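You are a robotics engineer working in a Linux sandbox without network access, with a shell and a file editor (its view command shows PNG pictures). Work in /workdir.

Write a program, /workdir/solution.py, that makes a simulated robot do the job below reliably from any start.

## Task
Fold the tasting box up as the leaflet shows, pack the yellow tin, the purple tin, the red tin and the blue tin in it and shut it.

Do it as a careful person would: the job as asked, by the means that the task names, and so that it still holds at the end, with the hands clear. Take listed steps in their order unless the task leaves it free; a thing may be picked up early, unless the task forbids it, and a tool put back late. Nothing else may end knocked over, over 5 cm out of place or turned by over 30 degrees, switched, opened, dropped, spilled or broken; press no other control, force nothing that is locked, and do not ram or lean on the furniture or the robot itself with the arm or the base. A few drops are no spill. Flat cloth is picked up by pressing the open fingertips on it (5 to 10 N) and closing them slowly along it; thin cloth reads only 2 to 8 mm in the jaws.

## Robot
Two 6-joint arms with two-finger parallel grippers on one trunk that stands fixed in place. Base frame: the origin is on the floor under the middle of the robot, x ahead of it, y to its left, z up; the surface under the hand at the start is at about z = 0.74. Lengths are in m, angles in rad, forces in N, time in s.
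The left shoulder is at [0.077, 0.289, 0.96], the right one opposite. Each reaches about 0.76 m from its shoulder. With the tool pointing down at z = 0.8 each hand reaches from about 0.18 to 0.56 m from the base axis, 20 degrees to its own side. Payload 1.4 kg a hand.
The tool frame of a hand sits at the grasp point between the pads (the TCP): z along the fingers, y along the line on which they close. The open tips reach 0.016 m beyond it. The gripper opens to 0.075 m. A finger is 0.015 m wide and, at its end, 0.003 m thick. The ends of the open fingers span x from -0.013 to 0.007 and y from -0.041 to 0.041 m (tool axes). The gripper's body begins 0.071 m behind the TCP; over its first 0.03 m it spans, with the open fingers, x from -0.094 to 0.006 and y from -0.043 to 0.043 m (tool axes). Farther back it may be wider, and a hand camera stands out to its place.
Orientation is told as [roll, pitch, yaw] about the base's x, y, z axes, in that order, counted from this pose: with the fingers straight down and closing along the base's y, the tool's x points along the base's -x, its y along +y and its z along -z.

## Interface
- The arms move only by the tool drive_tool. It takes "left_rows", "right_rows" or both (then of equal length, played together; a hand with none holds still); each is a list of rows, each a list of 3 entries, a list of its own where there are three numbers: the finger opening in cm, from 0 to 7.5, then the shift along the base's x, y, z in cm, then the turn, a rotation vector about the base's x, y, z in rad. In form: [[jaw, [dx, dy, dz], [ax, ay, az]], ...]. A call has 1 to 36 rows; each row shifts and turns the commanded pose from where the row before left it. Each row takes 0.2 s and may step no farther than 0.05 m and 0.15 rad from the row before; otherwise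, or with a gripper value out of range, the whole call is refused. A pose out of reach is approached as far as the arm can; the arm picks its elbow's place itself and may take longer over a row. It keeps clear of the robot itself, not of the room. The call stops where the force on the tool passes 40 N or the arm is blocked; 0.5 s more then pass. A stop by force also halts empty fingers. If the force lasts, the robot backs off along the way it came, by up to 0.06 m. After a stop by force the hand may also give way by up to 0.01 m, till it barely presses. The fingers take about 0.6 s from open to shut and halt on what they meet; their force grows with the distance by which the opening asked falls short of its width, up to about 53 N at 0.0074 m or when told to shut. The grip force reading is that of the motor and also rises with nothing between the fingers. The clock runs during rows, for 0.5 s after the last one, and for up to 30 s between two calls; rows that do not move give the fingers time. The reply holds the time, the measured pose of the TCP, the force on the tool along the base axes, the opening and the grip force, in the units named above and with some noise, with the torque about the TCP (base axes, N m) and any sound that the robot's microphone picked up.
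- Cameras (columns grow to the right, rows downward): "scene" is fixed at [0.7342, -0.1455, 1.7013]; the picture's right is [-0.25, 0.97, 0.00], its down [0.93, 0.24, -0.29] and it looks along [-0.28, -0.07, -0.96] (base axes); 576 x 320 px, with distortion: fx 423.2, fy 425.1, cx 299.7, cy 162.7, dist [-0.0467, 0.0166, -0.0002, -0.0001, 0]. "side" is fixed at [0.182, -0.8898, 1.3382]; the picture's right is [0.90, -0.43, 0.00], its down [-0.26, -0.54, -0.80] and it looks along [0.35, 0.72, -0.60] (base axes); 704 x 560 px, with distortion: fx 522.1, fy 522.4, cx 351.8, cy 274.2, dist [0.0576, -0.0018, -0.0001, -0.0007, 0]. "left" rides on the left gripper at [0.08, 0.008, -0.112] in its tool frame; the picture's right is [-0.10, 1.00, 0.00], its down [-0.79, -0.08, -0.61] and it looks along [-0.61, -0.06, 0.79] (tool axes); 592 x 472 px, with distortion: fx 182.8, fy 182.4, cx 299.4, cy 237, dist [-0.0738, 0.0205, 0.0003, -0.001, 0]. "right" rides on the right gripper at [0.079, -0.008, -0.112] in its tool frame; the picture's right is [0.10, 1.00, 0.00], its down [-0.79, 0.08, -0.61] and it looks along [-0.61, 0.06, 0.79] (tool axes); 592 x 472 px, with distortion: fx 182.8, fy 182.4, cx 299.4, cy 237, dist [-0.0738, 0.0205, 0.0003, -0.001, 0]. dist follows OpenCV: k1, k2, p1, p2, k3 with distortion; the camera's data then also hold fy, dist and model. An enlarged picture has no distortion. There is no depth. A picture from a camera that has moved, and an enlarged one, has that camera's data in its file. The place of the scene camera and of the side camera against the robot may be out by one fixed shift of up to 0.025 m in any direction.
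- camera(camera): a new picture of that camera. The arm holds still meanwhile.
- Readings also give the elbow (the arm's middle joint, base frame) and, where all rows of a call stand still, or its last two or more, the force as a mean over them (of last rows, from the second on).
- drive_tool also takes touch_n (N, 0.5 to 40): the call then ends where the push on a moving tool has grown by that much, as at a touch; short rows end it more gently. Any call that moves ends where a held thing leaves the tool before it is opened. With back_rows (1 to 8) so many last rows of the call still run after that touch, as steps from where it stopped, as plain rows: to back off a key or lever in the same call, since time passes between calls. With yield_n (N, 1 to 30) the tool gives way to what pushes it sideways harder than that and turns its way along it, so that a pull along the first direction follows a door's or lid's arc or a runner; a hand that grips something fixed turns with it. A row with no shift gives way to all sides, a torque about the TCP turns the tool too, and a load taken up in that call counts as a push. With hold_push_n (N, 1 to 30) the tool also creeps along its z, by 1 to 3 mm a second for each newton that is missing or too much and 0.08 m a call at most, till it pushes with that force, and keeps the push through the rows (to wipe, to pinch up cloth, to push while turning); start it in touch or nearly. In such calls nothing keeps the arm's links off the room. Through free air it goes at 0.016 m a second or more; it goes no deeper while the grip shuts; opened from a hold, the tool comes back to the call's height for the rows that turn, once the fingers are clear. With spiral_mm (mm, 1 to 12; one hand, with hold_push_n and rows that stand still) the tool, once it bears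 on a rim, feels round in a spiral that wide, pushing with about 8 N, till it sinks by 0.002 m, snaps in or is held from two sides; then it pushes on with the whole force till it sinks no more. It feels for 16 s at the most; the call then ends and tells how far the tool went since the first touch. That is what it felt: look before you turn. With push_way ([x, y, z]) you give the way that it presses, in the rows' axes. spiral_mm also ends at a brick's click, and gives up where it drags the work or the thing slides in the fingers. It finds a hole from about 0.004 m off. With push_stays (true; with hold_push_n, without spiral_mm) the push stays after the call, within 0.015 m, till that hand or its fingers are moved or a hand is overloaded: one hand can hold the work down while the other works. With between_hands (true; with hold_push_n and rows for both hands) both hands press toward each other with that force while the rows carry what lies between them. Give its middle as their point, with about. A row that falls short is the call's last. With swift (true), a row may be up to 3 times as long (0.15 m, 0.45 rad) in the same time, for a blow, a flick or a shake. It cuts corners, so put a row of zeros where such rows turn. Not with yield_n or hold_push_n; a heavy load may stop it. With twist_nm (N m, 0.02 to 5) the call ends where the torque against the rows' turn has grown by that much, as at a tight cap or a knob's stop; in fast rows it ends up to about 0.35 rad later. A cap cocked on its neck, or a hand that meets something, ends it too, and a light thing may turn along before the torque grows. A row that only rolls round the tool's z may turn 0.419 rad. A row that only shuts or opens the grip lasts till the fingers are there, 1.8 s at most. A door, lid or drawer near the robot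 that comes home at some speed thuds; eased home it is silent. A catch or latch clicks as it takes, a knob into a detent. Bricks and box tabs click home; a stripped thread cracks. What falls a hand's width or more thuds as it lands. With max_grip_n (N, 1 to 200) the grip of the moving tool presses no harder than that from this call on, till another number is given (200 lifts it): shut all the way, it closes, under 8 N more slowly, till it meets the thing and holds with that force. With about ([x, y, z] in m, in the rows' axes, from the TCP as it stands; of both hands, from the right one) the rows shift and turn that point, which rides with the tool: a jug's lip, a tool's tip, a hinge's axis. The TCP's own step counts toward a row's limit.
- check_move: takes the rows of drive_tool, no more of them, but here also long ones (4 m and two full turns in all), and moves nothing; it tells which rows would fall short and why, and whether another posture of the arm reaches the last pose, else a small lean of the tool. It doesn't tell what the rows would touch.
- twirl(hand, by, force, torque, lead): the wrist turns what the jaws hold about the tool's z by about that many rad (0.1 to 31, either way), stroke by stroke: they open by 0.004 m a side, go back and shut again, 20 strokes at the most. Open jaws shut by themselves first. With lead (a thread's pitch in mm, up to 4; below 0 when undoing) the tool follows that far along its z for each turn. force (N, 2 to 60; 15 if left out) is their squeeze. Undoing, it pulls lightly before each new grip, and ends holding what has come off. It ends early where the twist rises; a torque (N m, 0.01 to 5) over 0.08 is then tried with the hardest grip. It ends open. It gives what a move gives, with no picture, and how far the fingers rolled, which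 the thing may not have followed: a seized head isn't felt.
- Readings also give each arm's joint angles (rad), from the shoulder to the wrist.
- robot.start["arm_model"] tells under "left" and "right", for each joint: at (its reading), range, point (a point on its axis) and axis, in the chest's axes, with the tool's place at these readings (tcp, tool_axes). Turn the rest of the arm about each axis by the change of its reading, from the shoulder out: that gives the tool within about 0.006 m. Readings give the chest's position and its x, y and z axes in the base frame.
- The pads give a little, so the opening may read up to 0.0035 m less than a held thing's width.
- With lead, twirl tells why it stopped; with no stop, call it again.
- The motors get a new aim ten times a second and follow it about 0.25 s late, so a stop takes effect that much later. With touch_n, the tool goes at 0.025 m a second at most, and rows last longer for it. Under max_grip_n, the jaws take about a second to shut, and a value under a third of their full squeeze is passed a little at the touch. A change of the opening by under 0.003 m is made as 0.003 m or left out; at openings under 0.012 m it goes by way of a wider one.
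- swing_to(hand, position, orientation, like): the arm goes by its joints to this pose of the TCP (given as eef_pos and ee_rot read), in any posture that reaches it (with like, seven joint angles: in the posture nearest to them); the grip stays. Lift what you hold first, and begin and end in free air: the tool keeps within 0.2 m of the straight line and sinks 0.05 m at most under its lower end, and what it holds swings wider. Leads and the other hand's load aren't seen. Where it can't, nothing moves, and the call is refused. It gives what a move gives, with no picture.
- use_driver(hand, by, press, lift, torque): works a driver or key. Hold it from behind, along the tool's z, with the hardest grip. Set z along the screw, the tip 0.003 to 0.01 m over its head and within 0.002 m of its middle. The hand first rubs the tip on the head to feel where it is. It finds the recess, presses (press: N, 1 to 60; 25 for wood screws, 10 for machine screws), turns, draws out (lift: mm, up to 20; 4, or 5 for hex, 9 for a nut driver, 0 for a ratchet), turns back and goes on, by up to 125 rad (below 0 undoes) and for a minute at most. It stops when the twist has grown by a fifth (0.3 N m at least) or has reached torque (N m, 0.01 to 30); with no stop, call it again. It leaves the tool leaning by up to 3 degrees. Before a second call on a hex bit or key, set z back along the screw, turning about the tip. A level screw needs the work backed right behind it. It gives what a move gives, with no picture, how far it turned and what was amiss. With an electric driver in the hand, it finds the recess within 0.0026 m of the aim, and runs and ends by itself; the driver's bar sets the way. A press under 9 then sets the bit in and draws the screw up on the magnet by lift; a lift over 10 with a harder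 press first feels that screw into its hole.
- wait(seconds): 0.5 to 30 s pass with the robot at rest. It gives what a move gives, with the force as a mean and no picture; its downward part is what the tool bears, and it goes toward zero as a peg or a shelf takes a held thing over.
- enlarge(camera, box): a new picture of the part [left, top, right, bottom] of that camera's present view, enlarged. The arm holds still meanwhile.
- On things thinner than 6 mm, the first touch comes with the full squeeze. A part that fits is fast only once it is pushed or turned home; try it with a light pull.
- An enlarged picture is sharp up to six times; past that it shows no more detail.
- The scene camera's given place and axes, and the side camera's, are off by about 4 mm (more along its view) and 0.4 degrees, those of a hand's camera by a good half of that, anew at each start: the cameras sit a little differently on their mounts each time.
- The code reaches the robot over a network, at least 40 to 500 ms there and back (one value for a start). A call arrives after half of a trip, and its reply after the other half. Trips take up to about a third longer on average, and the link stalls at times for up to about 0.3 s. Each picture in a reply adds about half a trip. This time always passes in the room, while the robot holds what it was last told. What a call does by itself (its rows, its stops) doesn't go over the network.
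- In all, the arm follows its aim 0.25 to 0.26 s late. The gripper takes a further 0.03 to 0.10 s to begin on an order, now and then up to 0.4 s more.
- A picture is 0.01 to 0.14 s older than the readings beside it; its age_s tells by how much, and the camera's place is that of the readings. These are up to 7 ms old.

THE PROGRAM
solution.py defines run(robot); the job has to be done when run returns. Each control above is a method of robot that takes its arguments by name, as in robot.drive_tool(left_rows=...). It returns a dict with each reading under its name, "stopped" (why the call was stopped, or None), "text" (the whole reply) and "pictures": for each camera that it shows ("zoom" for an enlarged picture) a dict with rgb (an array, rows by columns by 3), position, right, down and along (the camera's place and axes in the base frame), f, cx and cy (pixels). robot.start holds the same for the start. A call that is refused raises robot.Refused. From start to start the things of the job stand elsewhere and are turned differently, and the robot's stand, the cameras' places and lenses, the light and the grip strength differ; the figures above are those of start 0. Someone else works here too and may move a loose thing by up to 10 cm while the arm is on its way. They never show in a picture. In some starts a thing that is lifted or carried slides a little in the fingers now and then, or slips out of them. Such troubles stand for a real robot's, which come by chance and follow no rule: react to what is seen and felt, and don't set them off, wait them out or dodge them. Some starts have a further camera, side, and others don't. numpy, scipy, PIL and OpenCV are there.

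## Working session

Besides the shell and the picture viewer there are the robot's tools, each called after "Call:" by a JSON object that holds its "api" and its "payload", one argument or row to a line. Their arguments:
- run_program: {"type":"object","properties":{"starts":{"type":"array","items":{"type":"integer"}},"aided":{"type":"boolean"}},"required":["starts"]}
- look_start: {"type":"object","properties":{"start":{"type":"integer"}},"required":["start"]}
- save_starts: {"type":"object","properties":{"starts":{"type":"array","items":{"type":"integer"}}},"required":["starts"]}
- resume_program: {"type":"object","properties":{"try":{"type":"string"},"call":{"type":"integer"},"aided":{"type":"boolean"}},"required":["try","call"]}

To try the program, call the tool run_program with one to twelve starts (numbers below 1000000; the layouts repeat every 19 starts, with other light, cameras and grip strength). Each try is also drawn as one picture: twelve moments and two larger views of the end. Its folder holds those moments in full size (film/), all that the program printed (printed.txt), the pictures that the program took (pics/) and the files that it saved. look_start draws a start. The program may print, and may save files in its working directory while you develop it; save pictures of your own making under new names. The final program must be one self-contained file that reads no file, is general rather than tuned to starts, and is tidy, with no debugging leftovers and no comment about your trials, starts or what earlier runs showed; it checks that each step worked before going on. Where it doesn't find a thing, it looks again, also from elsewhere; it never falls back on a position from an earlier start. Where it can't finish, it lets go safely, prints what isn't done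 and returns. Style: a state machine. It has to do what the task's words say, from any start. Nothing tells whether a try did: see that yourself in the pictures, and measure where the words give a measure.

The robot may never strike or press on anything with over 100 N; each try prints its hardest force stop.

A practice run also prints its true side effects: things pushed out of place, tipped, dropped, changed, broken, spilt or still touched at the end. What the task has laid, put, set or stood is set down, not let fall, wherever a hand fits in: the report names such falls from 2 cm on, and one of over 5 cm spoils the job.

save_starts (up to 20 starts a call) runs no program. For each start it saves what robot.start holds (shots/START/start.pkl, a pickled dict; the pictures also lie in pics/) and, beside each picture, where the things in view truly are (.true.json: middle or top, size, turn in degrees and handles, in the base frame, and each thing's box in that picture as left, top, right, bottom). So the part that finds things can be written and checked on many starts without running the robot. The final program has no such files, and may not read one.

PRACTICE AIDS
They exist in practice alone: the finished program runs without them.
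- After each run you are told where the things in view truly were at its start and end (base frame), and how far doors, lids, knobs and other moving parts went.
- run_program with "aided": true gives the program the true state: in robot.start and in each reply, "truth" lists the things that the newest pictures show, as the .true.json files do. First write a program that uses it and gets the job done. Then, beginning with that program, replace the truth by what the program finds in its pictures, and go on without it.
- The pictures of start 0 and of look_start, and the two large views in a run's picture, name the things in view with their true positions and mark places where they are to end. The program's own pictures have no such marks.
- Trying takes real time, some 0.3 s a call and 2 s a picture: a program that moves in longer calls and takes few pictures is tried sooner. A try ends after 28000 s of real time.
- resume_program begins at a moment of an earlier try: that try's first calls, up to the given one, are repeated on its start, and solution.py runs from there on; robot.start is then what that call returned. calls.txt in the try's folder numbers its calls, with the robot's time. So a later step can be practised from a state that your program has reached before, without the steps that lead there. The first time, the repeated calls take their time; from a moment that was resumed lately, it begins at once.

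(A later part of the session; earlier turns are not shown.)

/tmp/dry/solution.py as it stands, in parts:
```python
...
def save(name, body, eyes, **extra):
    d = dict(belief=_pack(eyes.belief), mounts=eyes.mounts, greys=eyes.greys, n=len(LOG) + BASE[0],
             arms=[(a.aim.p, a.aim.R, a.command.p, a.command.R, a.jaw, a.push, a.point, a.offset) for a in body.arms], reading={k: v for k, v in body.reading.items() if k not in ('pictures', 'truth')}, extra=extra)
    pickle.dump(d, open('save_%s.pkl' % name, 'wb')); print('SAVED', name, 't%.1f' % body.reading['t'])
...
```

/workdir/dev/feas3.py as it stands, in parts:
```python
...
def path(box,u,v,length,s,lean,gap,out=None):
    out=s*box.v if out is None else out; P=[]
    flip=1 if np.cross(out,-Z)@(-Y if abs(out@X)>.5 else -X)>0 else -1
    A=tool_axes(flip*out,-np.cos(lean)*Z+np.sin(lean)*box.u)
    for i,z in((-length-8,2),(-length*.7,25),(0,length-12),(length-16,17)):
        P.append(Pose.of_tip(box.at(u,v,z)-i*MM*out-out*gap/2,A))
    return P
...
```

```bash
cd /workdir; sed -n 1490,1715p solution.py; sed -n 2140,2396p solution.py
```

```text
        except Trouble:
            pass
        left.relax()

    def tin_yaw(self, colour, place, lean, jaw):
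        """The merit and the yaw of the best hold round a tin at a place."""
        others = [each for name, each in self.tins.items() if name != colour]
        best = (-np.inf, 0.0)
        for yaw in np.array(sorted(range(-110, 111, 10), key=abs)) * DEG:
            pose, cost = tin_hold(self.left, place, yaw, lean), 0.05 * abs(yaw)
            merit = min(1, self.left.ease(pose, jaw), self.left.ease(pose.shifted(0.072 * Z), jaw)) if 1 - cost > best[0] else -np.inf
            if merit - cost > max(best[0], -1):
                balls = self.left.balls(pose, jaw)
                merit = min(merit, (self.table.gap(balls).min() - 0.005) / 0.012, gap_to_tins(balls, others) / 0.012,
                            self.box.gap(balls) / 0.011, ((balls[:, 2] - balls[:, 3]).min() - TABLE) / 0.008)
            best = max(best, (merit - cost, yaw))
        return best

    def plan_carry(self, colour, goal):
        """The merit of the best way to take a tin to a goal, with the hand's lean and its first and last yaw."""
        best = (-np.inf, 0.0, 0.0, 0.0)
        for lean in np.array(sorted(range(-30, 51, 5), key=abs)) * DEG:
            cost = 0.3 * abs(lean)
            if 1 - cost > best[0]:
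                there, last = self.tin_yaw(colour, goal, lean, NARROW)
                if there - cost > best[0]:
                    here, first = self.tin_yaw(colour, self.tins[colour], lean, 0.07)
                    best = max(best, (min(here, there) - cost, lean, first, last))
        return best

    def seek_tins(self, colours):
        """Looks for tins, from one place after another."""
        missing = set(colours)
        for place in (None, (0.3, 0.25), (0.42, 0.16), (0.34, 0.02), (0.24, 0.36), (0.46, 0.3), (0.36, -0.1)):
            if place:
                self.travel(self.left, self.left.eased(Pose([*place, 0.92], DOWN)), OPEN).go(max_grip_n=FULL_GRIP)
            for camera in ("scene", "left") if place else ("scene",):
                missing -= set(self.eyes.spot_tins(self.eyes.view(camera), missing))
                if not missing:
                    return
        raise Trouble("the %s tin is not in sight" % min(missing))

    def sight_tin(self, colour, grasp):
        """Looks at a tin from just over it and, as the trunk may hide it there, from farther out; tells whether it was seen."""
        left, farther = self.left, grasp.shifted(0.07 * (X + Z))
        self.travel(left, grasp.shifted(0.072 * Z), OPEN).to(grasp.shifted(0.04 * Z)).stay(0.4).go(max_grip_n=FULL_GRIP)
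        if self.eyes.spot_tins(self.eyes.view("left"), [colour], 0.4):
            return True
        if self.clearance(left, farther, OPEN) < 0.01:
            return False
        left.to(grasp.shifted(0.072 * Z)).to(farther).stay(0.4).go()
        seen = self.eyes.spot_tins(self.eyes.view("left"), [colour], 0.4)
        left.to(grasp.shifted(0.072 * Z)).to(grasp.shifted(0.04 * Z)).go()
        return bool(seen)

    def pick(self, colour, goal):
        """Takes a tin up; gives the hand's lean, its yaw at the goal, and how much higher it holds the tin than meant."""
        left = self.left
        for _ in range(4):
            if colour not in self.tins:
                self.seek_tins([colour])
            planned = self.tins[colour]
            merit, lean, first, last = self.plan_carry(colour, goal)
            if merit < -0.6:
                raise Trouble("the %s tin is out of reach" % colour)
            if not self.sight_tin(colour, tin_hold(left, planned, first, lean)):
                del self.tins[colour]
            elif np.linalg.norm(self.tins[colour] - planned) < 0.022:
                grasp = tin_hold(left, self.tins[colour], first, lean)
                left.to(grasp.shifted(0.035 * Z), rows=2).to(grasp, jaw=0.07, speed=0.05).go()
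                if (left.now.tip - grasp.tip)[2] < 0.009:
                    left.clamp(TIN_GRIP)
                    if self.holds_tin():
                        self.held = left.aim.shifted(0.072 * Z)
                        del self.tins[colour]
                        return lean, last, (left.now.tip - grasp.tip)[2]
                left.stay(0.6, jaw=OPEN).by(0.04 * Z)
            left.rise(0.03).go(max_grip_n=FULL_GRIP)
        raise Trouble("the %s tin could not be gripped" % colour)

    def carry(self, colour, goal):
        """Takes a tin to the place that goal gives, high enough to pass over the other tins and the walls."""
        left, packing = self.left, self.box.holds(goal())
        height = 0.048 if max(self.box.folds.values()) < 30 * DEG else 0.072
        lean, yaw, higher = self.pick(colour, goal())

        def over(rise):
            return tin_hold(left, goal(), yaw, lean).shifted((higher + rise) * Z)

        left.by(height * Z, speed=0.08)
        self.bear(over(height - 0.003))
        for _ in range(3):
            left.stay(0.4).go(carrying=True)
            if packing and self.holds_tin():
                self.see(left, 0.03)
            left.to(over(height - 0.008), rows=2).to(over(0.009), speed=0.05).to(over(0), speed=0.016).to(push=-3 * Z)
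            left.go(carrying=True)
            if not self.holds_tin():
                raise Trouble("the %s tin slipped" % colour)
            if (left.now.tip - left.aim.tip)[2] < 0.016:
                self.held, self.tins[colour] = None, goal()
                left.to(push=0, jaw=NARROW, rows=3).by(0.072 * Z, speed=0.07).go(max_grip_n=FULL_GRIP)
                self.eyes.spot_tins(self.eyes.view("left"), [colour], 0.8)
                return
            self.eyes.belief.moved(0.005)
            left.to(push=0).to(over(height - 0.003), speed=0.06)
        left.go(carrying=True)
        raise Trouble("something is in the way of the %s tin" % colour)

    def needed_room(self, stage):
        """Balls over all that the box and the left hand will sweep from a stage on."""
        stages = STAGES[STAGES.index(stage):]
        stops = [self.box] + [self.box.place(*self.berths[each]) for each in stages]
        balls = [self.left.balls(pose, gap) for each, box in zip(stages, stops[1:])
                 for arm, gap, ways in stage_poses(self.body, box, each) if arm is self.left for way in ways for pose in way]
        for start, end in zip(stops, stops[1:]):
            for box in (start.toward(end, share) for share in np.linspace(0, 1, 2 + int(start.distance(end)[0] / 0.02))[1:]):
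                outline = box.rims()
                balls += [np.pad(np.vstack([outline, (outline + box.centre) / 2]) * [1, 1, 0] + TABLE * Z, ((0, 0), (0, 1))),
                          self.left.balls(fingertips(box, self.left, (130, 0, 3), 25), 0)]
        return np.vstack(balls)

    def park(self, colour, needed):
        """Sets a tin down on the table where it is not in the way and can be taken again."""
        places = square_grid(0.2, 0.0125) + [0.41, 0.25, TABLE]
        reach = np.linalg.norm((places - self.left.root)[:, :2], axis=1)
        spare = [self.table.margin(places) - 0.045, self.table.gap(np.pad(places, ((0, 0), (0, 1)))) - 0.065, 0.58 - reach, reach - 0.19,
                 [gap_to_tins(needed, [place]) - 0.024 for place in places],
                 [self.box.gap(np.array([[*place, TIN_RADIUS]])) - 0.02 for place in places]]
        spare += [np.linalg.norm(places - each, axis=1) - 0.075 for name, each in self.tins.items() if name != colour]
        costs = 0.15 * np.linalg.norm(places - self.tins[colour], axis=1) - np.minimum(np.min(spare, axis=0), 0.012) * 4
        best = (-np.inf, None)
        for _ in range(8):
            index = costs.argmin()
            if costs[index] < 0.12 and best[0] < 0.4:
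                best = max(best, (self.plan_carry(colour, places[index])[0], index))
                costs[np.linalg.norm(places - places[index], axis=1) < 0.03] = np.inf
        if best[0] < -0.6:
            return False
        self.carry(colour, lambda: places[best[1]])
        return True

    def clear_tins(self, stage):
        """Parks the tins that are in the way of a stage or the later ones."""
        for _ in range(8):
            if len(self.tins) < len(TINS):
                self.seek_tins(set(TINS) - set(self.tins))
            needed = self.needed_room(stage)
            gaps = sorted((gap_to_tins(needed, [place]), colour) for colour, place in self.tins.items())
            if gaps[0][0] > 0.008:
                return
            self.rest(self.right)
            if not any(self.park(colour, needed) for gap, colour in gaps if gap <= 0.008):
                break
        raise Trouble("there is no room for the tins")

    # ------------------------------------------------------------ the box as a whole

    def drag_track(self, arm, goal, spots):
        """The merit and the poses of the best fingertip track along which a hand can draw the box to a goal."""
        boxes, best = [self.box.toward(goal, share) for share in np.linspace(0, 1, 9)], (-np.inf, None)
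        for rank, (u, v, lean) in enumerate((u, v, lean) for v in (0, -45) for lean in (10, 25, 40) for u in spots):
            track = [Pose.of_tip(box.at(u, v, 3), leaning(boxes[4], arm, lean)) for box in boxes]
            merit = min(1, arm.room([track[0].shifted(0.05 * Z)] + track[::4]), self.clearance(arm, track[0], 0, 0.015) / 0.01,
                        self.table.margin(np.array([track[0].tip, track[-1].tip])).min() / 0.02) - 0.02 * rank
            best = max(best, (merit, track), key=lambda pair: pair[0])
        return best

    def drag(self, goal):
        """Draws the box over the table under the fingertips of both hands, or of the right one where the left falls short."""
        left, right, press = self.left, self.right, 8
        self.travel(left, RESTS["left"].shifted(-0.08 * Y), 0).go(max_grip_n=FULL_GRIP)
        tracks = {right: self.drag_track(right, goal, (-170, -115, -230, -45))[1]}
        self.travel(right, tracks[right][0].shifted(0.07 * Z), 0).go(max_grip_n=FULL_GRIP)
        spots = (35,) if self.fold("front wall") > 20 else (115, 50) if self.fold("inner wall") > 5 else (115, 150, 50)
        merit, track = self.drag_track(left, goal, spots)
        if merit > 0.1:
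            tracks[left] = track
            self.travel(left, track[0].shifted(0.07 * Z)).go()
        else:
            goal = goal.place(*goal.centre[:2], self.box.yaw)
            tracks[right] = self.drag_track(right, goal, (-45, -115, 0))[1]
        for arm, track in tracks.items():
            arm.to(track[0].shifted(0.07 * Z)).to(track[0].shifted(0.01 * Z), speed=0.08)
        self.body.go()
        for arm, track in tracks.items():
            arm.to(track[0], speed=0.016).to(push=-press * Z)
        self.body.go()
        rows = int(max(track[0].distance(track[1])[0] for track in tracks.values()) / 0.012) + 1
        for arm, track in tracks.items():
            miss, way = (arm.now.tip - track[0].tip) * [1, 1, 0], track[-1].tip - track[-2].tip
            pull = SLIDING * press * way / (np.linalg.norm(way) + 0.5 * MM)
            for pose in track[1:]:
                arm.to(pose.shifted(miss), push=pull - press * Z, rows=rows, speed=np.inf)
        self.eyes.belief.moved(0.008, 3 * DEG, (*goal.centre[:2], goal.yaw))
        self.body.go()
        for _ in range(2):
            for arm in tracks:
                arm.to(push=arm.push + arm.shortfall(2) * [1, 1, 0], rows=3)
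            self.body.go()
        for arm in tracks:
            arm.to(arm.now, push=-2 * Z, rows=3).to(push=0).rise(0.1)
        self.body.go()
        self.see(left if left in tracks else right, np.inf)

    def bring_back(self):
        """Draws a tray that has been pushed away from the left arm back to where it was folded."""
        for _ in range(3):
            goal = self.box.place(*self.berths["front wall"])
            if np.linalg.norm(self.box.centre - self.left.root) > np.linalg.norm(goal.centre - self.left.root) + 0.03:
                self.drag(goal)

    def make_room(self, stage):
        """Brings the box to its berth for a stage, with the tins out of the way."""
        for attempt in range(5):
            self.clear_tins(stage)
            goal = self.box.place(*self.berths[stage])
            (shift, yaw), ease = self.box.distance(goal), stage_ease(self.body, self.table, self.box, stage)
            enough = min(0.6, stage_ease(self.body, self.table, goal, stage) - 0.2) - 0.15 * attempt
            if shift < 0.005 and yaw < 1.5 * DEG or ease > enough and shift < 0.016 + 0.003 * attempt and yaw < (4 + attempt) * DEG:
                return
            self.drag(goal)
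        raise Trouble("the box could not be brought within reach")


# ---------------------------------------------------------------- folding

# ---------------------------------------------------------------- the job

class State(enum.Enum):
    SURVEY = "finding the blank and the tins"
    RIGHT_SIDE = "raising the right side"
    LEFT_SIDE = "raising the left side"
    BACK_EARS = "folding the back ears in"
    FRONT_EARS = "folding the front ears in"
    FRONT_WALL = "folding the front wall over and locking it"
    PACK = "packing the tins"
    LID = "raising the back wall and the lid"
    WINGS = "folding the wings in"
    TUCK = "folding the tuck in"
    SHUT = "shutting the lid"
    DONE = "done"


SPOTS = ((-33, -33), (-33, 33), (29, -33), (29, 33))
SURVEYS = [((0.29, 0.2, 0.9), (0.31, -0.2, 0.9)), ((0.24, 0.36, 0.93), (0.27, -0.4, 0.93)), ((0.4, 0.2, 0.92), (0.38, -0.12, 0.92))]
ATTEMPTS = 4
LIFTED, SUNK, RAISED, AJAR = 30, 43, 47, 163


class Job(Folder):
    """The state machine: each state does one step, checks it and gives the next state."""

    def __init__(self, robot):
        super().__init__(robot)
        self.state, self.failures = State.SURVEY, dict.fromkeys(State, 0)

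    def run(self):
        while self.state is not State.DONE:
            try:
                self.state = getattr(self, self.state.name.lower())()
            except Exception as trouble:
                self.failures[self.state] += 1
                self.let_go()
                if self.failures[self.state] >= ATTEMPTS * (2 if self.state in (State.RIGHT_SIDE, State.PACK) else 1):
                    states = list(State)
                    print("Stopped: %s. Not done: %s." % (trouble, "; ".join(each.value for each in states[states.index(self.state):-1])))
                    return
                self.take_stock()
        print("The box is folded, packed and shut.")

    def take_stock(self):
        """After trouble: the box may have moved, and the creases in hand may stand anyhow."""
        if self.state is State.SURVEY:
            return
        loose = {State.RIGHT_SIDE: carried_by("right side"), State.LEFT_SIDE: carried_by("left side"),
                 State.BACK_EARS: ("left back ear", "right back ear"), State.FRONT_EARS: ("left front ear", "right front ear"),
                 State.FRONT_WALL: FRONT, State.PACK: ()}.get(self.state, carried_by("back wall"))
        self.eyes.belief.moved(0.01, 3 * DEG)
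        for cameras in (["scene"], ["zoom", "left", "right"]):
            self.expect(20, dict.fromkeys(loose))
            self.eyes.look(cameras)
            self.eyes.follow_tins()
        if self.state in (State.RIGHT_SIDE, State.LEFT_SIDE):
            self.berths = plan_berths(self.body, self.table)
        if self.state in (State.WINGS, State.TUCK, State.SHUT) and self.lid_angle() < RAISED:
            self.state = State.LID
        if self.state is State.SHUT and self.lid_angle() < 120:
            self.expect(1, {name: min(self.fold(name), 86) for name in WINGS})
            self.state = State.WINGS

    def least_lift(self):
        """The angle at which a flap counts as lifted off the table; more is asked after each failure."""
        return min(8 + 3 * self.failures[self.state], 14)

    def survey(self):
        views, found = [], False
        self.eyes.belief.forget(Belief.BOX, [0.02, 0.02, 0.1])
        for places in [None] + SURVEYS:
            for arm, place in zip(self.body.arms, places or ()):
                self.travel(arm, Pose(place, DOWN), OPEN).go()
            for camera in ("scene", "right", "left"):
                found = self.eyes.look([camera], *(() if found else (0.24, 64 * DEG))) or found
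                views += self.eyes.seen
                self.eyes.spot_tins(views[-1], set(TINS) - set(self.tins) if camera == "right" else TINS)
            if places and found and len(self.tins) == len(TINS):
                break
        if not found:
            raise Trouble("the blank is not in sight")
        if len(self.tins) < len(TINS):
            self.seek_tins(set(TINS) - set(self.tins))
        self.eyes.table = Table([self.eyes.belief.placed(view) for view in views], self.box, list(self.tins.values()))
        self.berths = plan_berths(self.body, self.table)
        return State.RIGHT_SIDE

    def side(self, name):
        self.make_room(name)
        self.travel(self.left, fingertips(self.box, self.left, (200, 0, 130), 20)).go()
        for flap in STAGES[:2] if self.berths["left side"] == self.berths[name] else (name,):
            self.lift_flap(flap, self.least_lift())
        for top in (156, 162) if name == "right side" else (163, 166):
            if self.fold(name) < 88 - 3 * min(1, self.failures[self.state]):
                self.raise_side(name, top)
        if self.fold(name) < max(80, 84 - 2 * self.failures[self.state]):
            raise Trouble("the %s does not stay up" % name)

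    def right_side(self):
        self.side("right side")
        return State.LEFT_SIDE

    def left_side(self):
        self.side("left side")
        return State.BACK_EARS

    def ears(self, stage, arm):
        holder, names = self.body.other(arm), ["%s %s" % (hand, stage[:-1]) for hand in ("left", "right")]
        self.make_room(stage)
        self.hover(arm)
        self.hover(holder, OPEN)
        self.see(holder)
        self.hold_down(holder, stage, 18)
        for name in names:
            for most in (147, 147, 153):
                if self.fold(name) < 78:
                    self.fold_ear(arm, name, most)
        self.lift_off(holder)
        if min(self.fold(name) for name in names) < 70:
            raise Trouble("the %s do not stay in" % stage)

    def back_ears(self):
        self.ears("back ears", self.right)
        return State.FRONT_EARS

    def front_ears(self):
        self.ears("front ears", self.left)
        return State.FRONT_WALL

    def front_stands(self):
        self.expect(15, dict.fromkeys(FRONT, 75))
        self.see(self.left)
        return self.fold("front wall") > 80

    def front_wall(self):
        self.make_room("front wall")
        if sum(self.fold(name) for name in FRONT) < self.least_lift() + 2:
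            self.rest(self.left)
            self.lift_flap("inner wall", self.least_lift())
        self.hold_down(self.right, "front wall", 25)
        if self.fold("front wall") < 80:
            self.roll_front()
        else:
            self.straddle_front()
        for along in (0, 40, -40) if self.seat_tabs() and (self.body.clicks or self.front_stands()) else ():
            if along == 0 or self.body.clicks < 2:
                self.press_wall_top(along)
        self.lift_off(self.right)
        if self.body.clicks < 2:
            self.expect(20, dict.fromkeys(FRONT, 60))
            raise Trouble("the tabs did not click home")
        self.expect(0.5, dict.fromkeys(("front wall", "left side", "right side", "left front ear", "right front ear"), 90))
        self.expect(0.5, {"wall top": 95, "inner wall": 85})
        self.hover(self.left, OPEN)
        self.see(self.left)
        return State.PACK

    def unpacked(self):
        """The tins that are not on a spot in the box, those astray in it first, and the spots that are free."""
        spots, colours = list(SPOTS), []
        for colour in TINS:
            if colour not in self.tins:
                self.seek_tins([colour])
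            taken = [spot for spot in spots if np.linalg.norm((self.tins[colour] - self.box.at(*spot))[:2]) < 0.015]
            spots.remove(taken[0]) if taken else colours.append(colour)
        return sorted(colours, key=lambda colour: not self.box.holds(self.tins[colour])), spots

    def check_tins(self):
        """Looks into the box from above; tells whether all tins are in their places."""
        self.travel(self.left, self.left.eased(fingertips(self.box, self.left, (10, 0, 120), 10)), OPEN).go(max_grip_n=FULL_GRIP)
        self.see(self.left)
        unseen = set(TINS) - set(self.eyes.spot_tins(self.eyes.seen[-1], TINS, 0.8))
        if unseen:
            self.rest(self.left)
            self.eyes.spot_tins(self.eyes.view("zoom"), unseen, 0.8)
        return not self.unpacked()[0]

    def pack(self):
        self.bring_back()
        self.rest(self.right)
        for _ in range(12):
            colours, spots = self.unpacked()
            if not colours and self.check_tins():
                self.tins.clear()
                return State.LID
            for colour in colours[:1]:
                astray = self.box.holds(self.tins[colour])
                spot = min(spots, key=lambda each: astray * np.linalg.norm(self.tins[colour] - self.box.at(*each)))
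                if not astray and self.plan_carry(colour, self.box.at(*spot, 3))[0] < 0:
                    self.park(colour, self.needed_room("front wall"))
                self.carry(colour, lambda: self.box.at(*spot, 3))
        raise Trouble("not all tins are in their places")

    def lid(self):
        """Raises the lid. If it stays low, it is raised again later, when the finger can hook into the folded tuck."""
        self.bring_back()
        self.slide()
        self.hold_front()
        if self.lid_angle() < 8:
            self.lift_flap("tuck", 8 if self.failures[self.state] else 13)
        if self.lid_angle() < RAISED:
            self.raise_lid()
        if self.lid_angle() < (RAISED if self.fold("tuck") > 35 else LIFTED):
            raise Trouble("the lid does not stay up")
        return State.WINGS

    def wings(self):
        self.slide()
        self.hold_front()
        for name in WINGS:
            for least in (87.5, 87.5, 85):
                if self.fold(name) < least:
                    self.fold_wing(name)
            if self.fold(name) < 78:
                raise Trouble("the %s does not stay in" % name)
        return State.TUCK

    def tuck(self):
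        self.slide()
        self.press_front()
        for least in (44, 40):
            if self.fold("tuck") < least:
                self.fold_tuck()
        if self.fold("tuck") < 35:
            raise Trouble("the tuck does not stay in")
        return State.SHUT

    def lid_is_down(self, least):
        self.expect(2, {"back wall": 88, "tuck": 85})
        self.expect(4, {"lid": 94})
        self.see(self.left)
        return self.lid_angle() > least

    def shut(self):
        if self.lid_angle() < SUNK:
            raise Trouble("the lid has sunk")
        if self.lid_angle() < AJAR:
            self.slide()
            self.press_front()
            self.raise_back()
            self.bring_lid_over()
            self.tuck_in()
        self.rest(self.right)
        if not self.lid_is_down(173):
            if self.lid_angle() > AJAR:
                self.press_lid()
            if not self.lid_is_down(168):
                raise Trouble("the lid does not stay shut")
        self.rest(self.left)
        return State.DONE


def run(robot):
    Job(robot).run()
```

```bash
cd /workdir; cat > /tmp/retries.py <<'E'
import glob,os,re
for d in sorted(glob.glob('runs/09[12]_*')):
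    calls={int(l.split()[0]):l.split() for l in open(d+'/calls.txt') if l.strip()}
    pics=sorted((int(os.path.basename(p)[:3]),os.path.basename(p)[4:-4]) for p in glob.glob(d+'/pics/*.png'))
    names=[n for _,n in pics]; nums=[k for k,_ in pics]
    hits=[]
    for i in range(len(pics)-3):
        if names[i:i+4]==['scene','zoom','left','right'] and nums[i+3]-nums[i]==3:
            hits.append((nums[i],calls.get(nums[i],['','?'])[1]))
    print(d,len(calls),hits)
E
python3 /tmp/retries.py; grep -n "def look" -A32 solution.py | head -70; grep -n "def view" -A22 solution.py | head -50
```

```text
runs/091_start120 379 []
runs/091_start121 424 [(300, '578.8'), (315, '609.6')]
runs/091_start122 400 []
runs/091_start123 380 []
runs/091_start124 427 [(299, '659.9'), (336, '729.6')]
runs/091_start125 369 []
runs/091_start126 369 []
runs/091_start127 359 []
runs/091_start128 394 []
runs/091_start129 398 []
runs/091_start130 443 [(351, '777.5')]
runs/091_start131 377 []
runs/092_start132 398 []
runs/092_start133 391 []
runs/092_start134 396 []
runs/092_start135 453 [(332, '735.6')]
runs/092_start136 404 []
runs/092_start137 428 []
runs/092_start138 374 []
1045:    def look(self, cameras, far=0.12, turned=30 * DEG, rival=None):
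1046-        """Looks at the box, and seeks it that far around if it is not where it should be; tells whether it was found.
1047-
1048-        rival gives other angles (degrees) at which some creases may stand instead.
1049-        """
1050-        wholes = [self.view(camera) for camera in cameras]
1051-        views = [copy.copy(whole) for whole in wholes]
1052-        for view in views:
1053-            view.blocked = view.blocked | view.hidden([np.r_[place + TIN_HEIGHT / 2 * Z, 0.029] for place in self.tins.values()], 3)
1054-        self.belief.moved(0.002, 0.6 * DEG)
1055-        best = self.belief.after(views, self.table)
1056-        if rival and best.share < 0.8:
1057-            other = copy.deepcopy(self.belief)
1058-            for name, angle in rival.items():
1059-                other.expect(name, angle, 4)
1060-            best = max(best, other.after(views, self.table), key=Belief.merit)
1061-        if best.share < 0.8:
1062-            place = search_box(views, best.box if best.share > 0.5 else self.box, square_grid(far, far / 15), np.linspace(-turned, turned, 17))
1063-            if np.linalg.norm(place.centre - best.box.centre) > 0.008 or abs(place.yaw - best.box.yaw) > 4 * DEG:
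1064-                other = copy.deepcopy(self.belief)
1065-                other.box = other.box.place(*place.centre[:2], place.yaw)
1066-                other.forget(Belief.BOX, [0.02, 0.02, 6 * DEG])
1067-                best = max(best, other.after(views, self.table), key=Belief.merit)
1068-        self.share = best.share
1069-        if best.share > 0.5:
1070-            for colour, place in self.tins.items():
1071-                if self.box.holds(place):
1072-                    self.tins[colour] = best.box.centre + turn((best.box.yaw - self.box.yaw) * Z) @ (place - self.box.centre)
1073-            self.belief = best
1074-            for each in self.body.arms:
1075-                each.correct(best.offset(each))
1076-        self.seen = [self.belief.placed(whole) for whole in wholes]
1077-        return best.share > 0.5
1006:    def view(self, camera):
1007-        """A new picture of a hand's camera, the scene camera or its "zoom" on the box, with the robot masked."""
1008-        view = View(self.picture(camera))
1009-        view.arm, view.mount = getattr(self.body, camera, None), (view.eye, view.axes)
1010-        if arm := view.arm:
1011-            read = arm.read
1012-            if camera not in self.mounts:
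1013-                self.mounts[camera] = ((view.eye - read.p) @ read.R + camera_slip(view, read, arm.gap), read.R.T @ view.axes)
1014-            view.mount, view.joints = self.mounts[camera], arm.joints(arm.now) - arm.offset
1015-            self.belief.spread[Belief.PASSING[camera], Belief.PASSING[camera]] += np.diag(Belief.PASSING_SPREAD ** 2)
1016-        view = self.belief.placed(view)
1017-        near = view.trunk() | view.hidden(arm.balls(arm.now, arm.gap) if arm else (), 2)
1018-        far = view.hidden(np.vstack([other.balls(other.now, other.gap) for other in self.body.arms if other is not arm]), 10)
1019-        view.blocked = near | far
1020-        pixels = view.project(square_grid(0.3, 0.01) * [0.55, 1, 0] + [0.42, -0.05, TABLE])
1021-        colours = sample(view.rgb, pixels)[view.shows(pixels)] + 1
1022-        if camera != "zoom" and len(colours) > (800 if camera in self.greys else 50):
1023-            ranked = colours[np.argsort(colours[:, 0] / colours[:, 2])]
1024-            self.greys[camera] = np.median(ranked[len(ranked) // 10:len(ranked) // 5], axis=0)
1025-        view.balance(self.greys.get(camera if arm else "scene", np.array([1.15, 1.08, 1.0])))
1026-        card = cv2.erode((view.warmth > 0.19).astype(np.uint8), np.ones((5, 5)))
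1027-        view.blocked = near | far & (1 - cv2.dilate(card, np.ones((13, 13))))
1028-        self.overview = view if camera == "scene" else self.overview
```

```bash
cd /workdir; cat > /tmp/mont.py <<'E'
import glob,os
from PIL import Image,ImageDraw
ev=[('091_start121',300),('091_start121',315),('091_start124',299),('091_start124',336),('091_start130',351),('092_start135',332)]
W,H=380,290
for part in (0,1):
    out=Image.new('RGB',(W*5,H*3))
    for r,(d,k) in enumerate(ev[part*3:part*3+3]):
        pics=sorted((int(os.path.basename(p)[:3]),p) for p in glob.glob('runs/%s/pics/*.png'%d))
        i=[n for n,_ in pics].index(k)
        sel=[pics[i-2],pics[i-1],pics[i],pics[i+1],pics[i+2]]
        for c,(n,p) in enumerate(sel):
            im=Image.open(p).convert('RGB'); im.thumbnail((W,H))
            out.paste(im,(c*W,r*H)); ImageDraw.Draw(out).text((c*W+4,r*H+4),d[4:]+' '+os.path.basename(p),fill=(255,255,0))
        L=[l.strip() for l in open('runs/%s/calls.txt'%d)]
        print(d,' | '.join(L[k-14:k+1]))
    out.save('/tmp/recov%d.png'%part)
E
python3 /tmp/mont.py
```

```text
091_start121 287 554.0 s enlarge | 288 554.1 s camera | 289 557.2 s drive_tool | 290 559.6 s drive_tool | 291 559.6 s camera | 292 563.8 s drive_tool | 293 563.9 s camera | 294 565.7 s drive_tool | 295 568.7 s drive_tool | 296 573.1 s drive_tool | 297 573.1 s enlarge | 298 573.2 s camera | 299 576.4 s drive_tool | 300 578.8 s drive_tool | 301 578.9 s camera
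091_start121 302 584.7 s drive_tool | 303 584.7 s camera | 304 586.6 s drive_tool | 305 589.2 s drive_tool | 306 594.5 s drive_tool | 307 594.6 s enlarge | 308 594.7 s camera | 309 597.9 s drive_tool | 310 600.3 s drive_tool | 311 600.4 s camera | 312 606.4 s drive_tool | 313 606.4 s camera | 314 607.5 s drive_tool | 315 609.6 s drive_tool | 316 609.6 s camera
091_start124 286 638.3 s drive_tool | 287 640.0 s drive_tool | 288 642.5 s drive_tool | 289 643.4 s swing_to | 290 643.7 s camera | 291 644.2 s enlarge | 292 644.6 s camera | 293 645.0 s camera | 294 645.6 s camera | 295 649.9 s drive_tool | 296 650.1 s camera | 297 652.3 s drive_tool | 298 654.9 s drive_tool | 299 659.9 s drive_tool | 300 660.1 s enlarge
091_start124 323 706.2 s drive_tool | 324 707.5 s drive_tool | 325 709.9 s drive_tool | 326 710.9 s swing_to | 327 711.1 s enlarge | 328 711.5 s camera | 329 713.6 s drive_tool | 330 713.9 s enlarge | 331 714.4 s camera | 332 716.4 s drive_tool | 333 718.6 s drive_tool | 334 719.8 s drive_tool | 335 727.8 s drive_tool | 336 729.6 s drive_tool | 337 732.6 s drive_tool
091_start130 338 750.4 s camera | 339 752.5 s drive_tool | 340 754.7 s drive_tool | 341 755.9 s drive_tool | 342 763.9 s drive_tool | 343 765.7 s drive_tool | 344 768.8 s drive_tool | 345 771.2 s drive_tool | 346 771.5 s enlarge | 347 772.0 s camera | 348 774.5 s drive_tool | 349 774.8 s enlarge | 350 775.3 s camera | 351 777.5 s drive_tool | 352 779.7 s drive_tool
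092_start135 319 697.9 s enlarge | 320 698.3 s camera | 321 701.7 s drive_tool | 322 704.3 s drive_tool | 323 704.5 s camera | 324 717.5 s drive_tool | 325 717.8 s camera | 326 719.8 s drive_tool | 327 722.4 s drive_tool | 328 725.7 s drive_tool | 329 728.9 s drive_tool | 330 731.4 s drive_tool | 331 731.6 s camera | 332 735.6 s drive_tool | 333 735.9 s camera
```

View /tmp/recov0.png

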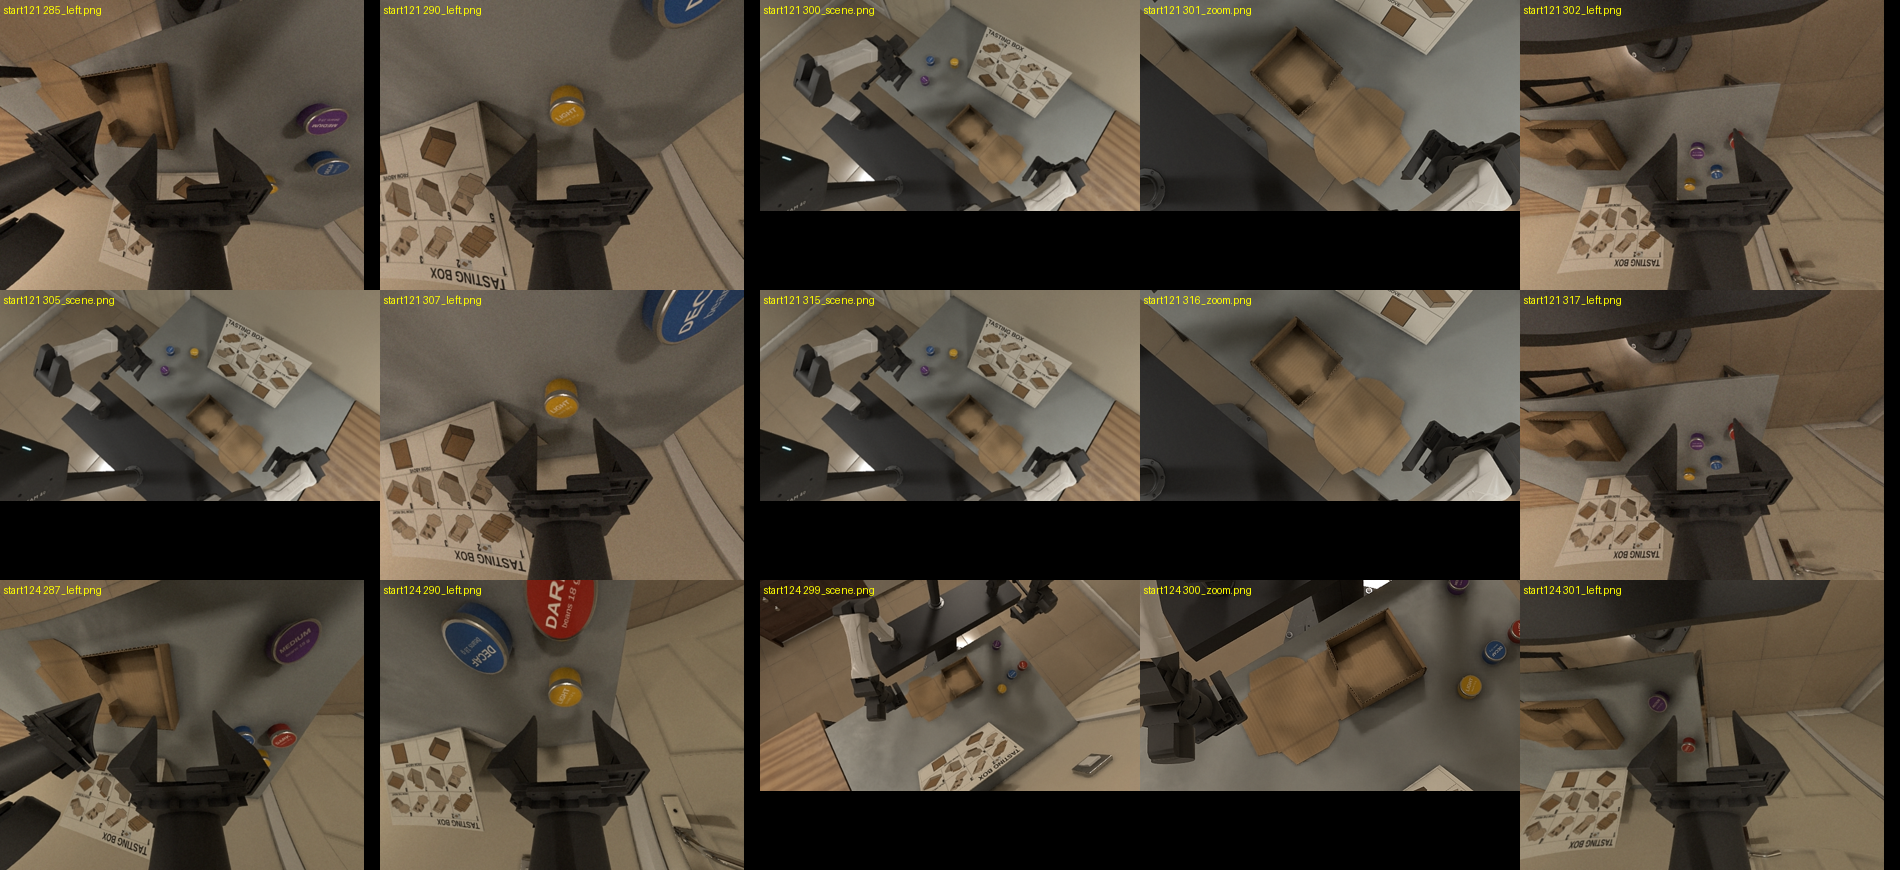

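View /tmp/recov1.png

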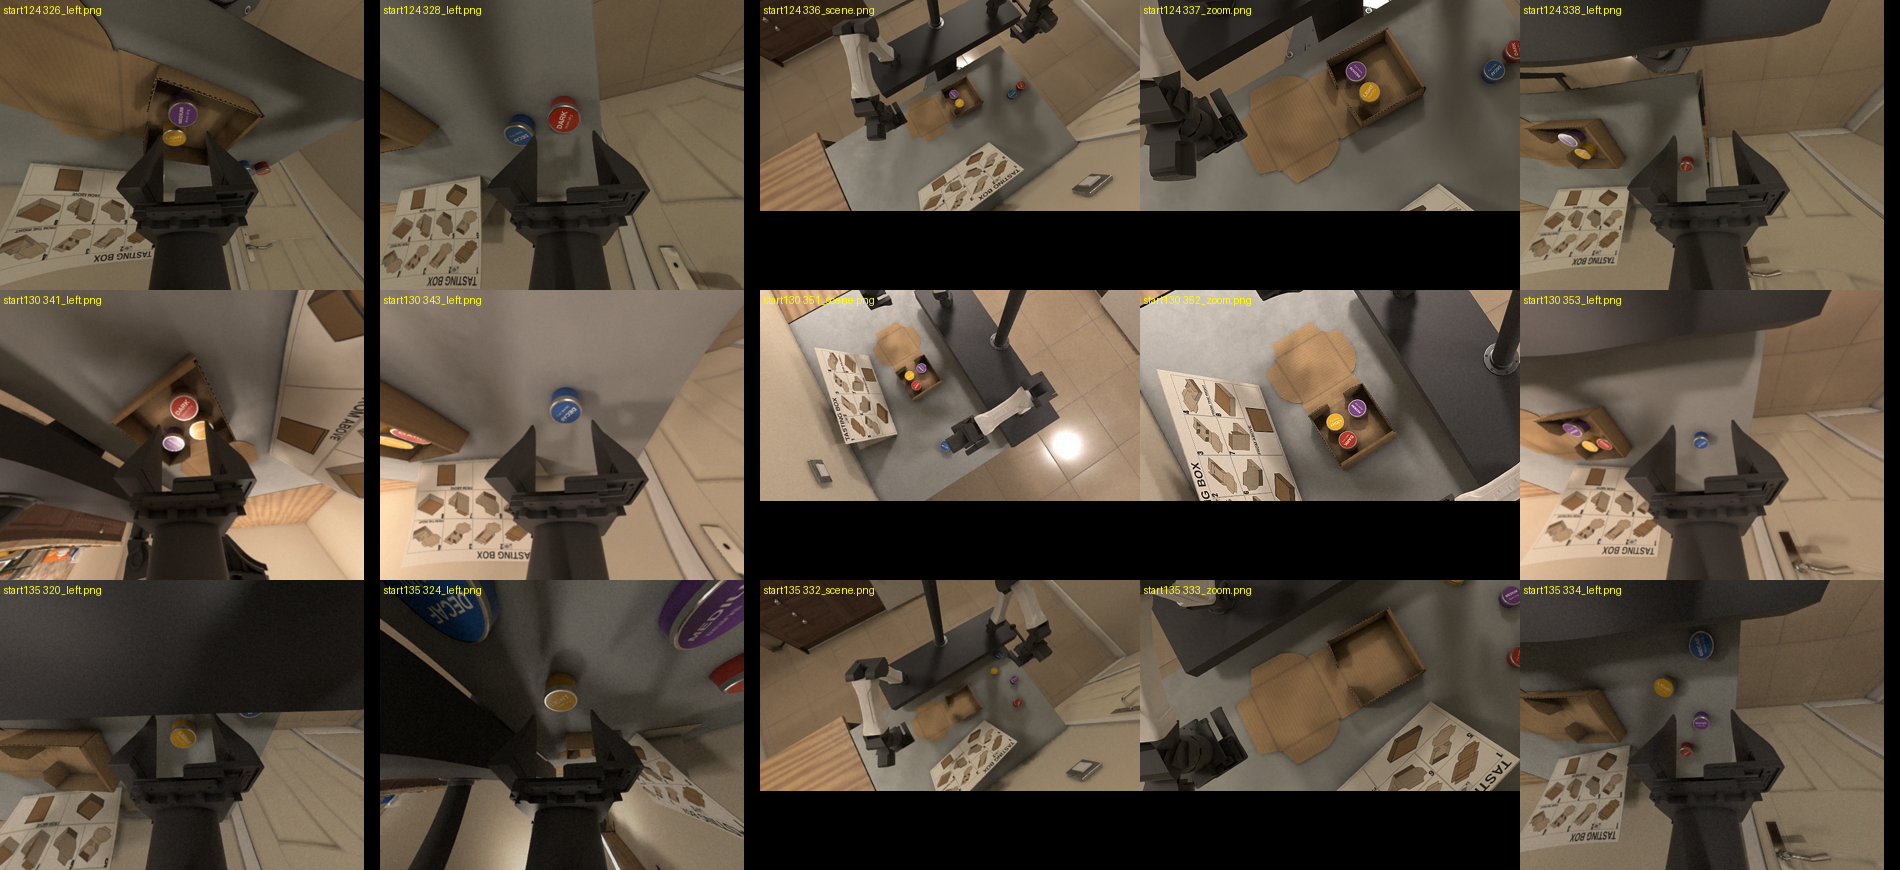

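```bash
cd /workdir; grep -n "def let_go" -A24 solution.py; grep -n "def bear" -A22 solution.py; grep -n "def clamp" -A14 solution.py; grep -n "def holds_tin" -A5 solution.py; grep -n "    def go" -A48 solution.py | sed -n 1,110p; cat > /tmp/ev.py <<'E'
for d in ['091_start121','091_start124','091_start130','092_start135']:
    L=[l.split() for l in open('runs/%s/calls.txt'%d) if l.strip()]
    k=[l[3] for l in L]
    for i in range(20,len(k)-4):
        if k[i:i+4]==['camera','enlarge','camera','camera'] and k[i-1]!='enlarge':
            print(d,' | '.join('%s %s %s'%(l[0],l[1],l[3][:5]) for l in L[i-12:i+1]))
E
python3 /tmp/ev.py
```

```text
1449:    def let_go(self):
1450-        """Sets down what is held, and takes both hands off the work."""
1451-        for arm in self.body.arms:
1452-            arm.relax()
1453-        if self.held is not None:
1454-            self.set_down()
1455-        for arm in (self.right, self.left):
1456-            try:
1457-                arm.to(jaw=min(OPEN, arm.gap + 0.012), rows=4)
1458-                if self.clearance(arm, arm.aim, arm.jaw) < 0.02:
1459-                    away = np.clip(0.025 - gap_to_trunk(arm.hand(arm.aim, arm.jaw)), 0, 0.02) * X
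1460-                    arm.to(arm.eased(arm.aim.back(0.06).shifted(away)), speed=0.06)
1461-                arm.go(max_grip_n=FULL_GRIP)
1462-                self.rest(arm)
1463-            except Trouble:
1464-                arm.relax()
1465-
1466-    # ------------------------------------------------------------ tins
1467-
1468-    def holds_tin(self):
1469-        return 0.028 < self.left.gap < 0.054 and self.left.grip > 8
1470-
1471-    def bear(self, aim):
1472-        """Queues the way by the joints to aim, raised wherever the tin or the hand would hang lower than at its ends."""
1473-        left, up = self.left, self.left.aim.R[2]
1471:    def bear(self, aim):
1472-        """Queues the way by the joints to aim, raised wherever the tin or the hand would hang lower than at its ends."""
1473-        left, up = self.left, self.left.aim.R[2]
1474-
1475-        def lowest(pose):
1476-            balls, upright = left.hand(pose, left.gap), min(1, pose.R[2] @ up)
1477-            return min((balls[:, 2] - balls[:, 3]).min(), pose.back(0.009).tip[2] - 0.02 * upright - TIN_RADIUS * np.sqrt(1 - upright ** 2))
1478-
1479-        floor = min(lowest(left.aim), lowest(aim))
1480-        return left.follow(pose.shifted(max(0, floor - lowest(pose)) * Z) for pose in left.joint_path(left.aim, aim))
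1481-
1482-    def set_down(self):
1483-        """Takes the tin in the left hand back to where it stood."""
1484-        left, over, self.held = self.left, self.held, None
1485-        try:
1486-            if self.holds_tin():
1487-                left.rise(max(0, over.tip[2] - left.aim.tip[2]))
1488-                self.bear(over).by(-0.06 * Z, speed=0.05)
1489-                left.by(-0.012 * Z, speed=0.016).to(push=-3 * Z).go(carrying=True)
1490-        except Trouble:
1491-            pass
1492-        left.relax()
1493-
323:    def clamp(self, grip):
324-        """Plays what is queued, then shuts the fingers and waits till they stand still."""
325-        self.to(jaw=0, rows=5).go(max_grip_n=grip)
326-        for _ in range(6):
327-            gap = self.gap
328-            if self.grip > 0.6 * min(grip, 30):
329-                break
330-            self.stay(0.6).go()
331-            if gap - self.gap < 0.7 * MM:
332-                break
333-        return self.gap
334-
335-    def shortfall(self, most):
336-        """The further push (N, this much at most) that would take the soft arm's tip to where it aims."""
337-        rates = self.rates(self.joints(self.aim), self.aim.tip)[:3]
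1468:    def holds_tin(self):
1469-        return 0.028 < self.left.gap < 0.054 and self.left.grip > 8
1470-
1471-    def bear(self, aim):
1472-        """Queues the way by the joints to aim, raised wherever the tin or the hand would hang lower than at its ends."""
1473-        left, up = self.left, self.left.aim.R[2]
363:    def go(self, **options):
364-        self.body.go(**options)
365-
366-
367-class Body:
368-    """The robot with its two arms and its newest reading."""
369-
370-    def __init__(self, robot):
371-        self.robot, self.reading, self.clicks = robot, robot.start, 0
372-        self.left, self.right = self.arms = Arm(self, "left", 1), Arm(self, "right", -1)
373-
374-    def other(self, arm):
375-        return self.left if arm is self.right else self.right
376-
377-    def send(self, tracks, first, options):
378-        """Plays as many steps from the first on as one call holds; gives the step that each row belongs to."""
379-        rows, owners, before = {arm: [] for arm in tracks}, [], {arm: arm.sent for arm in tracks}
380-        for index in range(first, len(next(iter(tracks.values())))):
381-            sizes = np.array([arm.sent.distance(track[index][0]) for arm, track in tracks.items()])
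382-            parts = int((sizes / [0.048, 0.145]).max()) + 1
383-            if len(owners) + parts > 36:
384-                break
385-            for arm, track in tracks.items():
386-                command, jaw = track[index]
387-                shift, vector = (command.p - arm.sent.p) * 100 / parts, turn_of(command.R @ arm.sent.R.T) / parts
388-                rows[arm] += [[float(np.clip(jaw, 0, OPEN) * 100), shift.tolist(), vector.tolist()]] * parts
389-                arm.sent = command
390-            owners += [index] * parts
391-        try:
392-            self.reading = self.robot.drive_tool(**{arm.name + "_rows": each for arm, each in rows.items()}, **options)
393-        except self.robot.Refused as refusal:
394-            for arm, command in before.items():
395-                arm.sent = command
396-            raise Trouble(str(refusal)) from None
397-        self.clicks += sum(sounds.count("click") for sounds in re.findall(r"heard: (.*)", self.reading["text"]))
398-        return owners
399-
400:    def go(self, carrying=False, **options):
401-        """Plays the queued steps of both arms. Card that slides between the pads stops a call; then it goes on."""
402-        count = max(len(arm.steps) for arm in self.arms)
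403-        tracks = {arm: arm.steps + [(arm.command, arm.jaw)] * (count - len(arm.steps)) for arm in self.arms}
404-        moving, done, slips = [arm for arm in self.arms if arm.steps], 0, 0
405-        self.left.steps, self.right.steps = [], []
406-        while done < count:
407-            owners = self.send({arm: tracks[arm] for arm in moving}, done, options)
408-            stop, done, options = self.reading["stopped"], owners[-1] + 1, {}
409-            if stop and "left the tool" in stop and not carrying and slips < 4:
410-                row = re.search(r"row (\d+)", stop)
411-                done = owners[min(int(row[1]), len(owners)) - 1] if row else owners[-1]
412-                moving, slips = self.arms, slips + 1
413-                for arm in self.arms:
414-                    arm.sent, arm.astray = arm.read, True
415-            elif stop:
416-                for arm in self.arms:
417-                    arm.give_up()
418-                raise Trouble(stop)
419-            elif short := re.search(r"(\w+) hand out of reach.*?row (\d+)", self.reading["text"]):
420-                index = owners[min(int(short[2]), len(owners)) - 1]
421-                for arm in moving:
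422-                    arm.sent, arm.astray = tracks[arm][max(0, index - (arm.name == short[1]))][0], True
423-                raise Trouble("the %s hand fell short" % short[1])
424-        for arm in self.arms:
425-            if arm.astray and arm.afloat:
426-                arm.regain()
427-
428-
429-# ---------------------------------------------------------------- the box
430-
431-CARD = 3 * MM
432-
433-
434-def mirrored(half):
435-    return half + [(u, -v) for u, v in reversed(half)]
436-
437-
438-def blank_panels():
439-    """name: (parent, a point of its crease, the way it points when flat, outline), in mm on the flat blank."""
440-    panels = {
441-        "base": (None, (0, 0), (1, 0), mirrored([(81.5, 81.5), (-81.5, 81.5)])),
442-        "front wall": ("base", (81.5, 0), (1, 0), mirrored([(131.5, 83), (81.5, 83)])),
443-        "wall top": ("front wall", (131.5, 0), (1, 0), mirrored([(138.5, 78.5), (131.5, 78.5)])),
444-        "inner wall": ("wall top", (138.5, 0), (1, 0), mirrored([(186.5, 75.7), (138.5, 78.5)])),
445-        "back wall": ("base", (-81.5, 0), (-1, 0), mirrored([(-81.5, 81.5), (-131.5, 81.5)])),
446-        "lid": ("back wall", (-131.5, 0), (-1, 0), mirrored([(-131.5, 77.5), (-284.5, 77.5)])),
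447-        "tuck": ("lid", (-284.5, 0), (-1, 0), mirrored([(-284.5, 72), (-327.3, 61)])),
448-    }
091_start121 248 498.9 swing | 249 502.5 drive | 250 502.5 camer | 251 504.4 drive | 252 507.0 drive | 253 509.0 drive | 254 510.4 drive | 255 511.2 drive | 256 511.9 swing | 257 513.5 drive | 258 516.9 drive | 259 517.7 swing | 260 517.8 camer
091_start121 263 518.2 camer | 264 519.2 drive | 265 519.3 camer | 266 523.7 drive | 267 523.7 camer | 268 525.7 drive | 269 528.3 drive | 270 530.9 drive | 271 532.3 drive | 272 533.9 drive | 273 536.9 drive | 274 537.7 swing | 275 537.7 camer
091_start124 242 554.1 enlar | 243 554.5 camer | 244 557.4 drive | 245 560.6 drive | 246 560.9 camer | 247 563.0 drive | 248 565.6 drive | 249 569.7 drive | 250 571.3 drive | 251 573.1 drive | 252 576.0 drive | 253 576.9 swing | 254 577.2 camer
091_start124 278 620.3 drive | 279 622.9 drive | 280 623.2 camer | 281 628.5 drive | 282 628.8 camer | 283 631.0 drive | 284 633.6 drive | 285 636.7 drive | 286 638.3 drive | 287 640.0 drive | 288 642.5 drive | 289 643.4 swing | 290 643.7 camer
091_start130 294 672.4 drive | 295 675.0 drive | 296 675.4 camer | 297 683.2 drive | 298 683.5 camer | 299 685.7 drive | 300 688.5 drive | 301 691.6 drive | 302 693.2 drive | 303 695.0 drive | 304 697.0 drive | 305 698.0 swing | 306 698.4 camer
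092_start135 275 606.9 drive | 276 607.1 camer | 277 608.5 drive | 278 617.0 drive | 279 617.4 camer | 280 619.5 drive | 281 622.2 drive | 282 624.5 drive | 283 626.0 drive | 284 627.8 drive | 285 630.9 drive | 286 631.9 swing | 287 632.1 camer
```

```bash
cd /workdir; cmp solution.py dev/keep/final_b.py && cat > solution.py <<'E'
def run(robot):
    s = robot.start
    print("stopped:", s.get("stopped"))
    print("tcp", s["left_eef_pos"], "gap", s["left_finger_gap"], "grip", s["left_grip_force"])
    print([line for line in s["text"].splitlines() if "heard" in line])
E
echo probe written
```

```text
probe written
```

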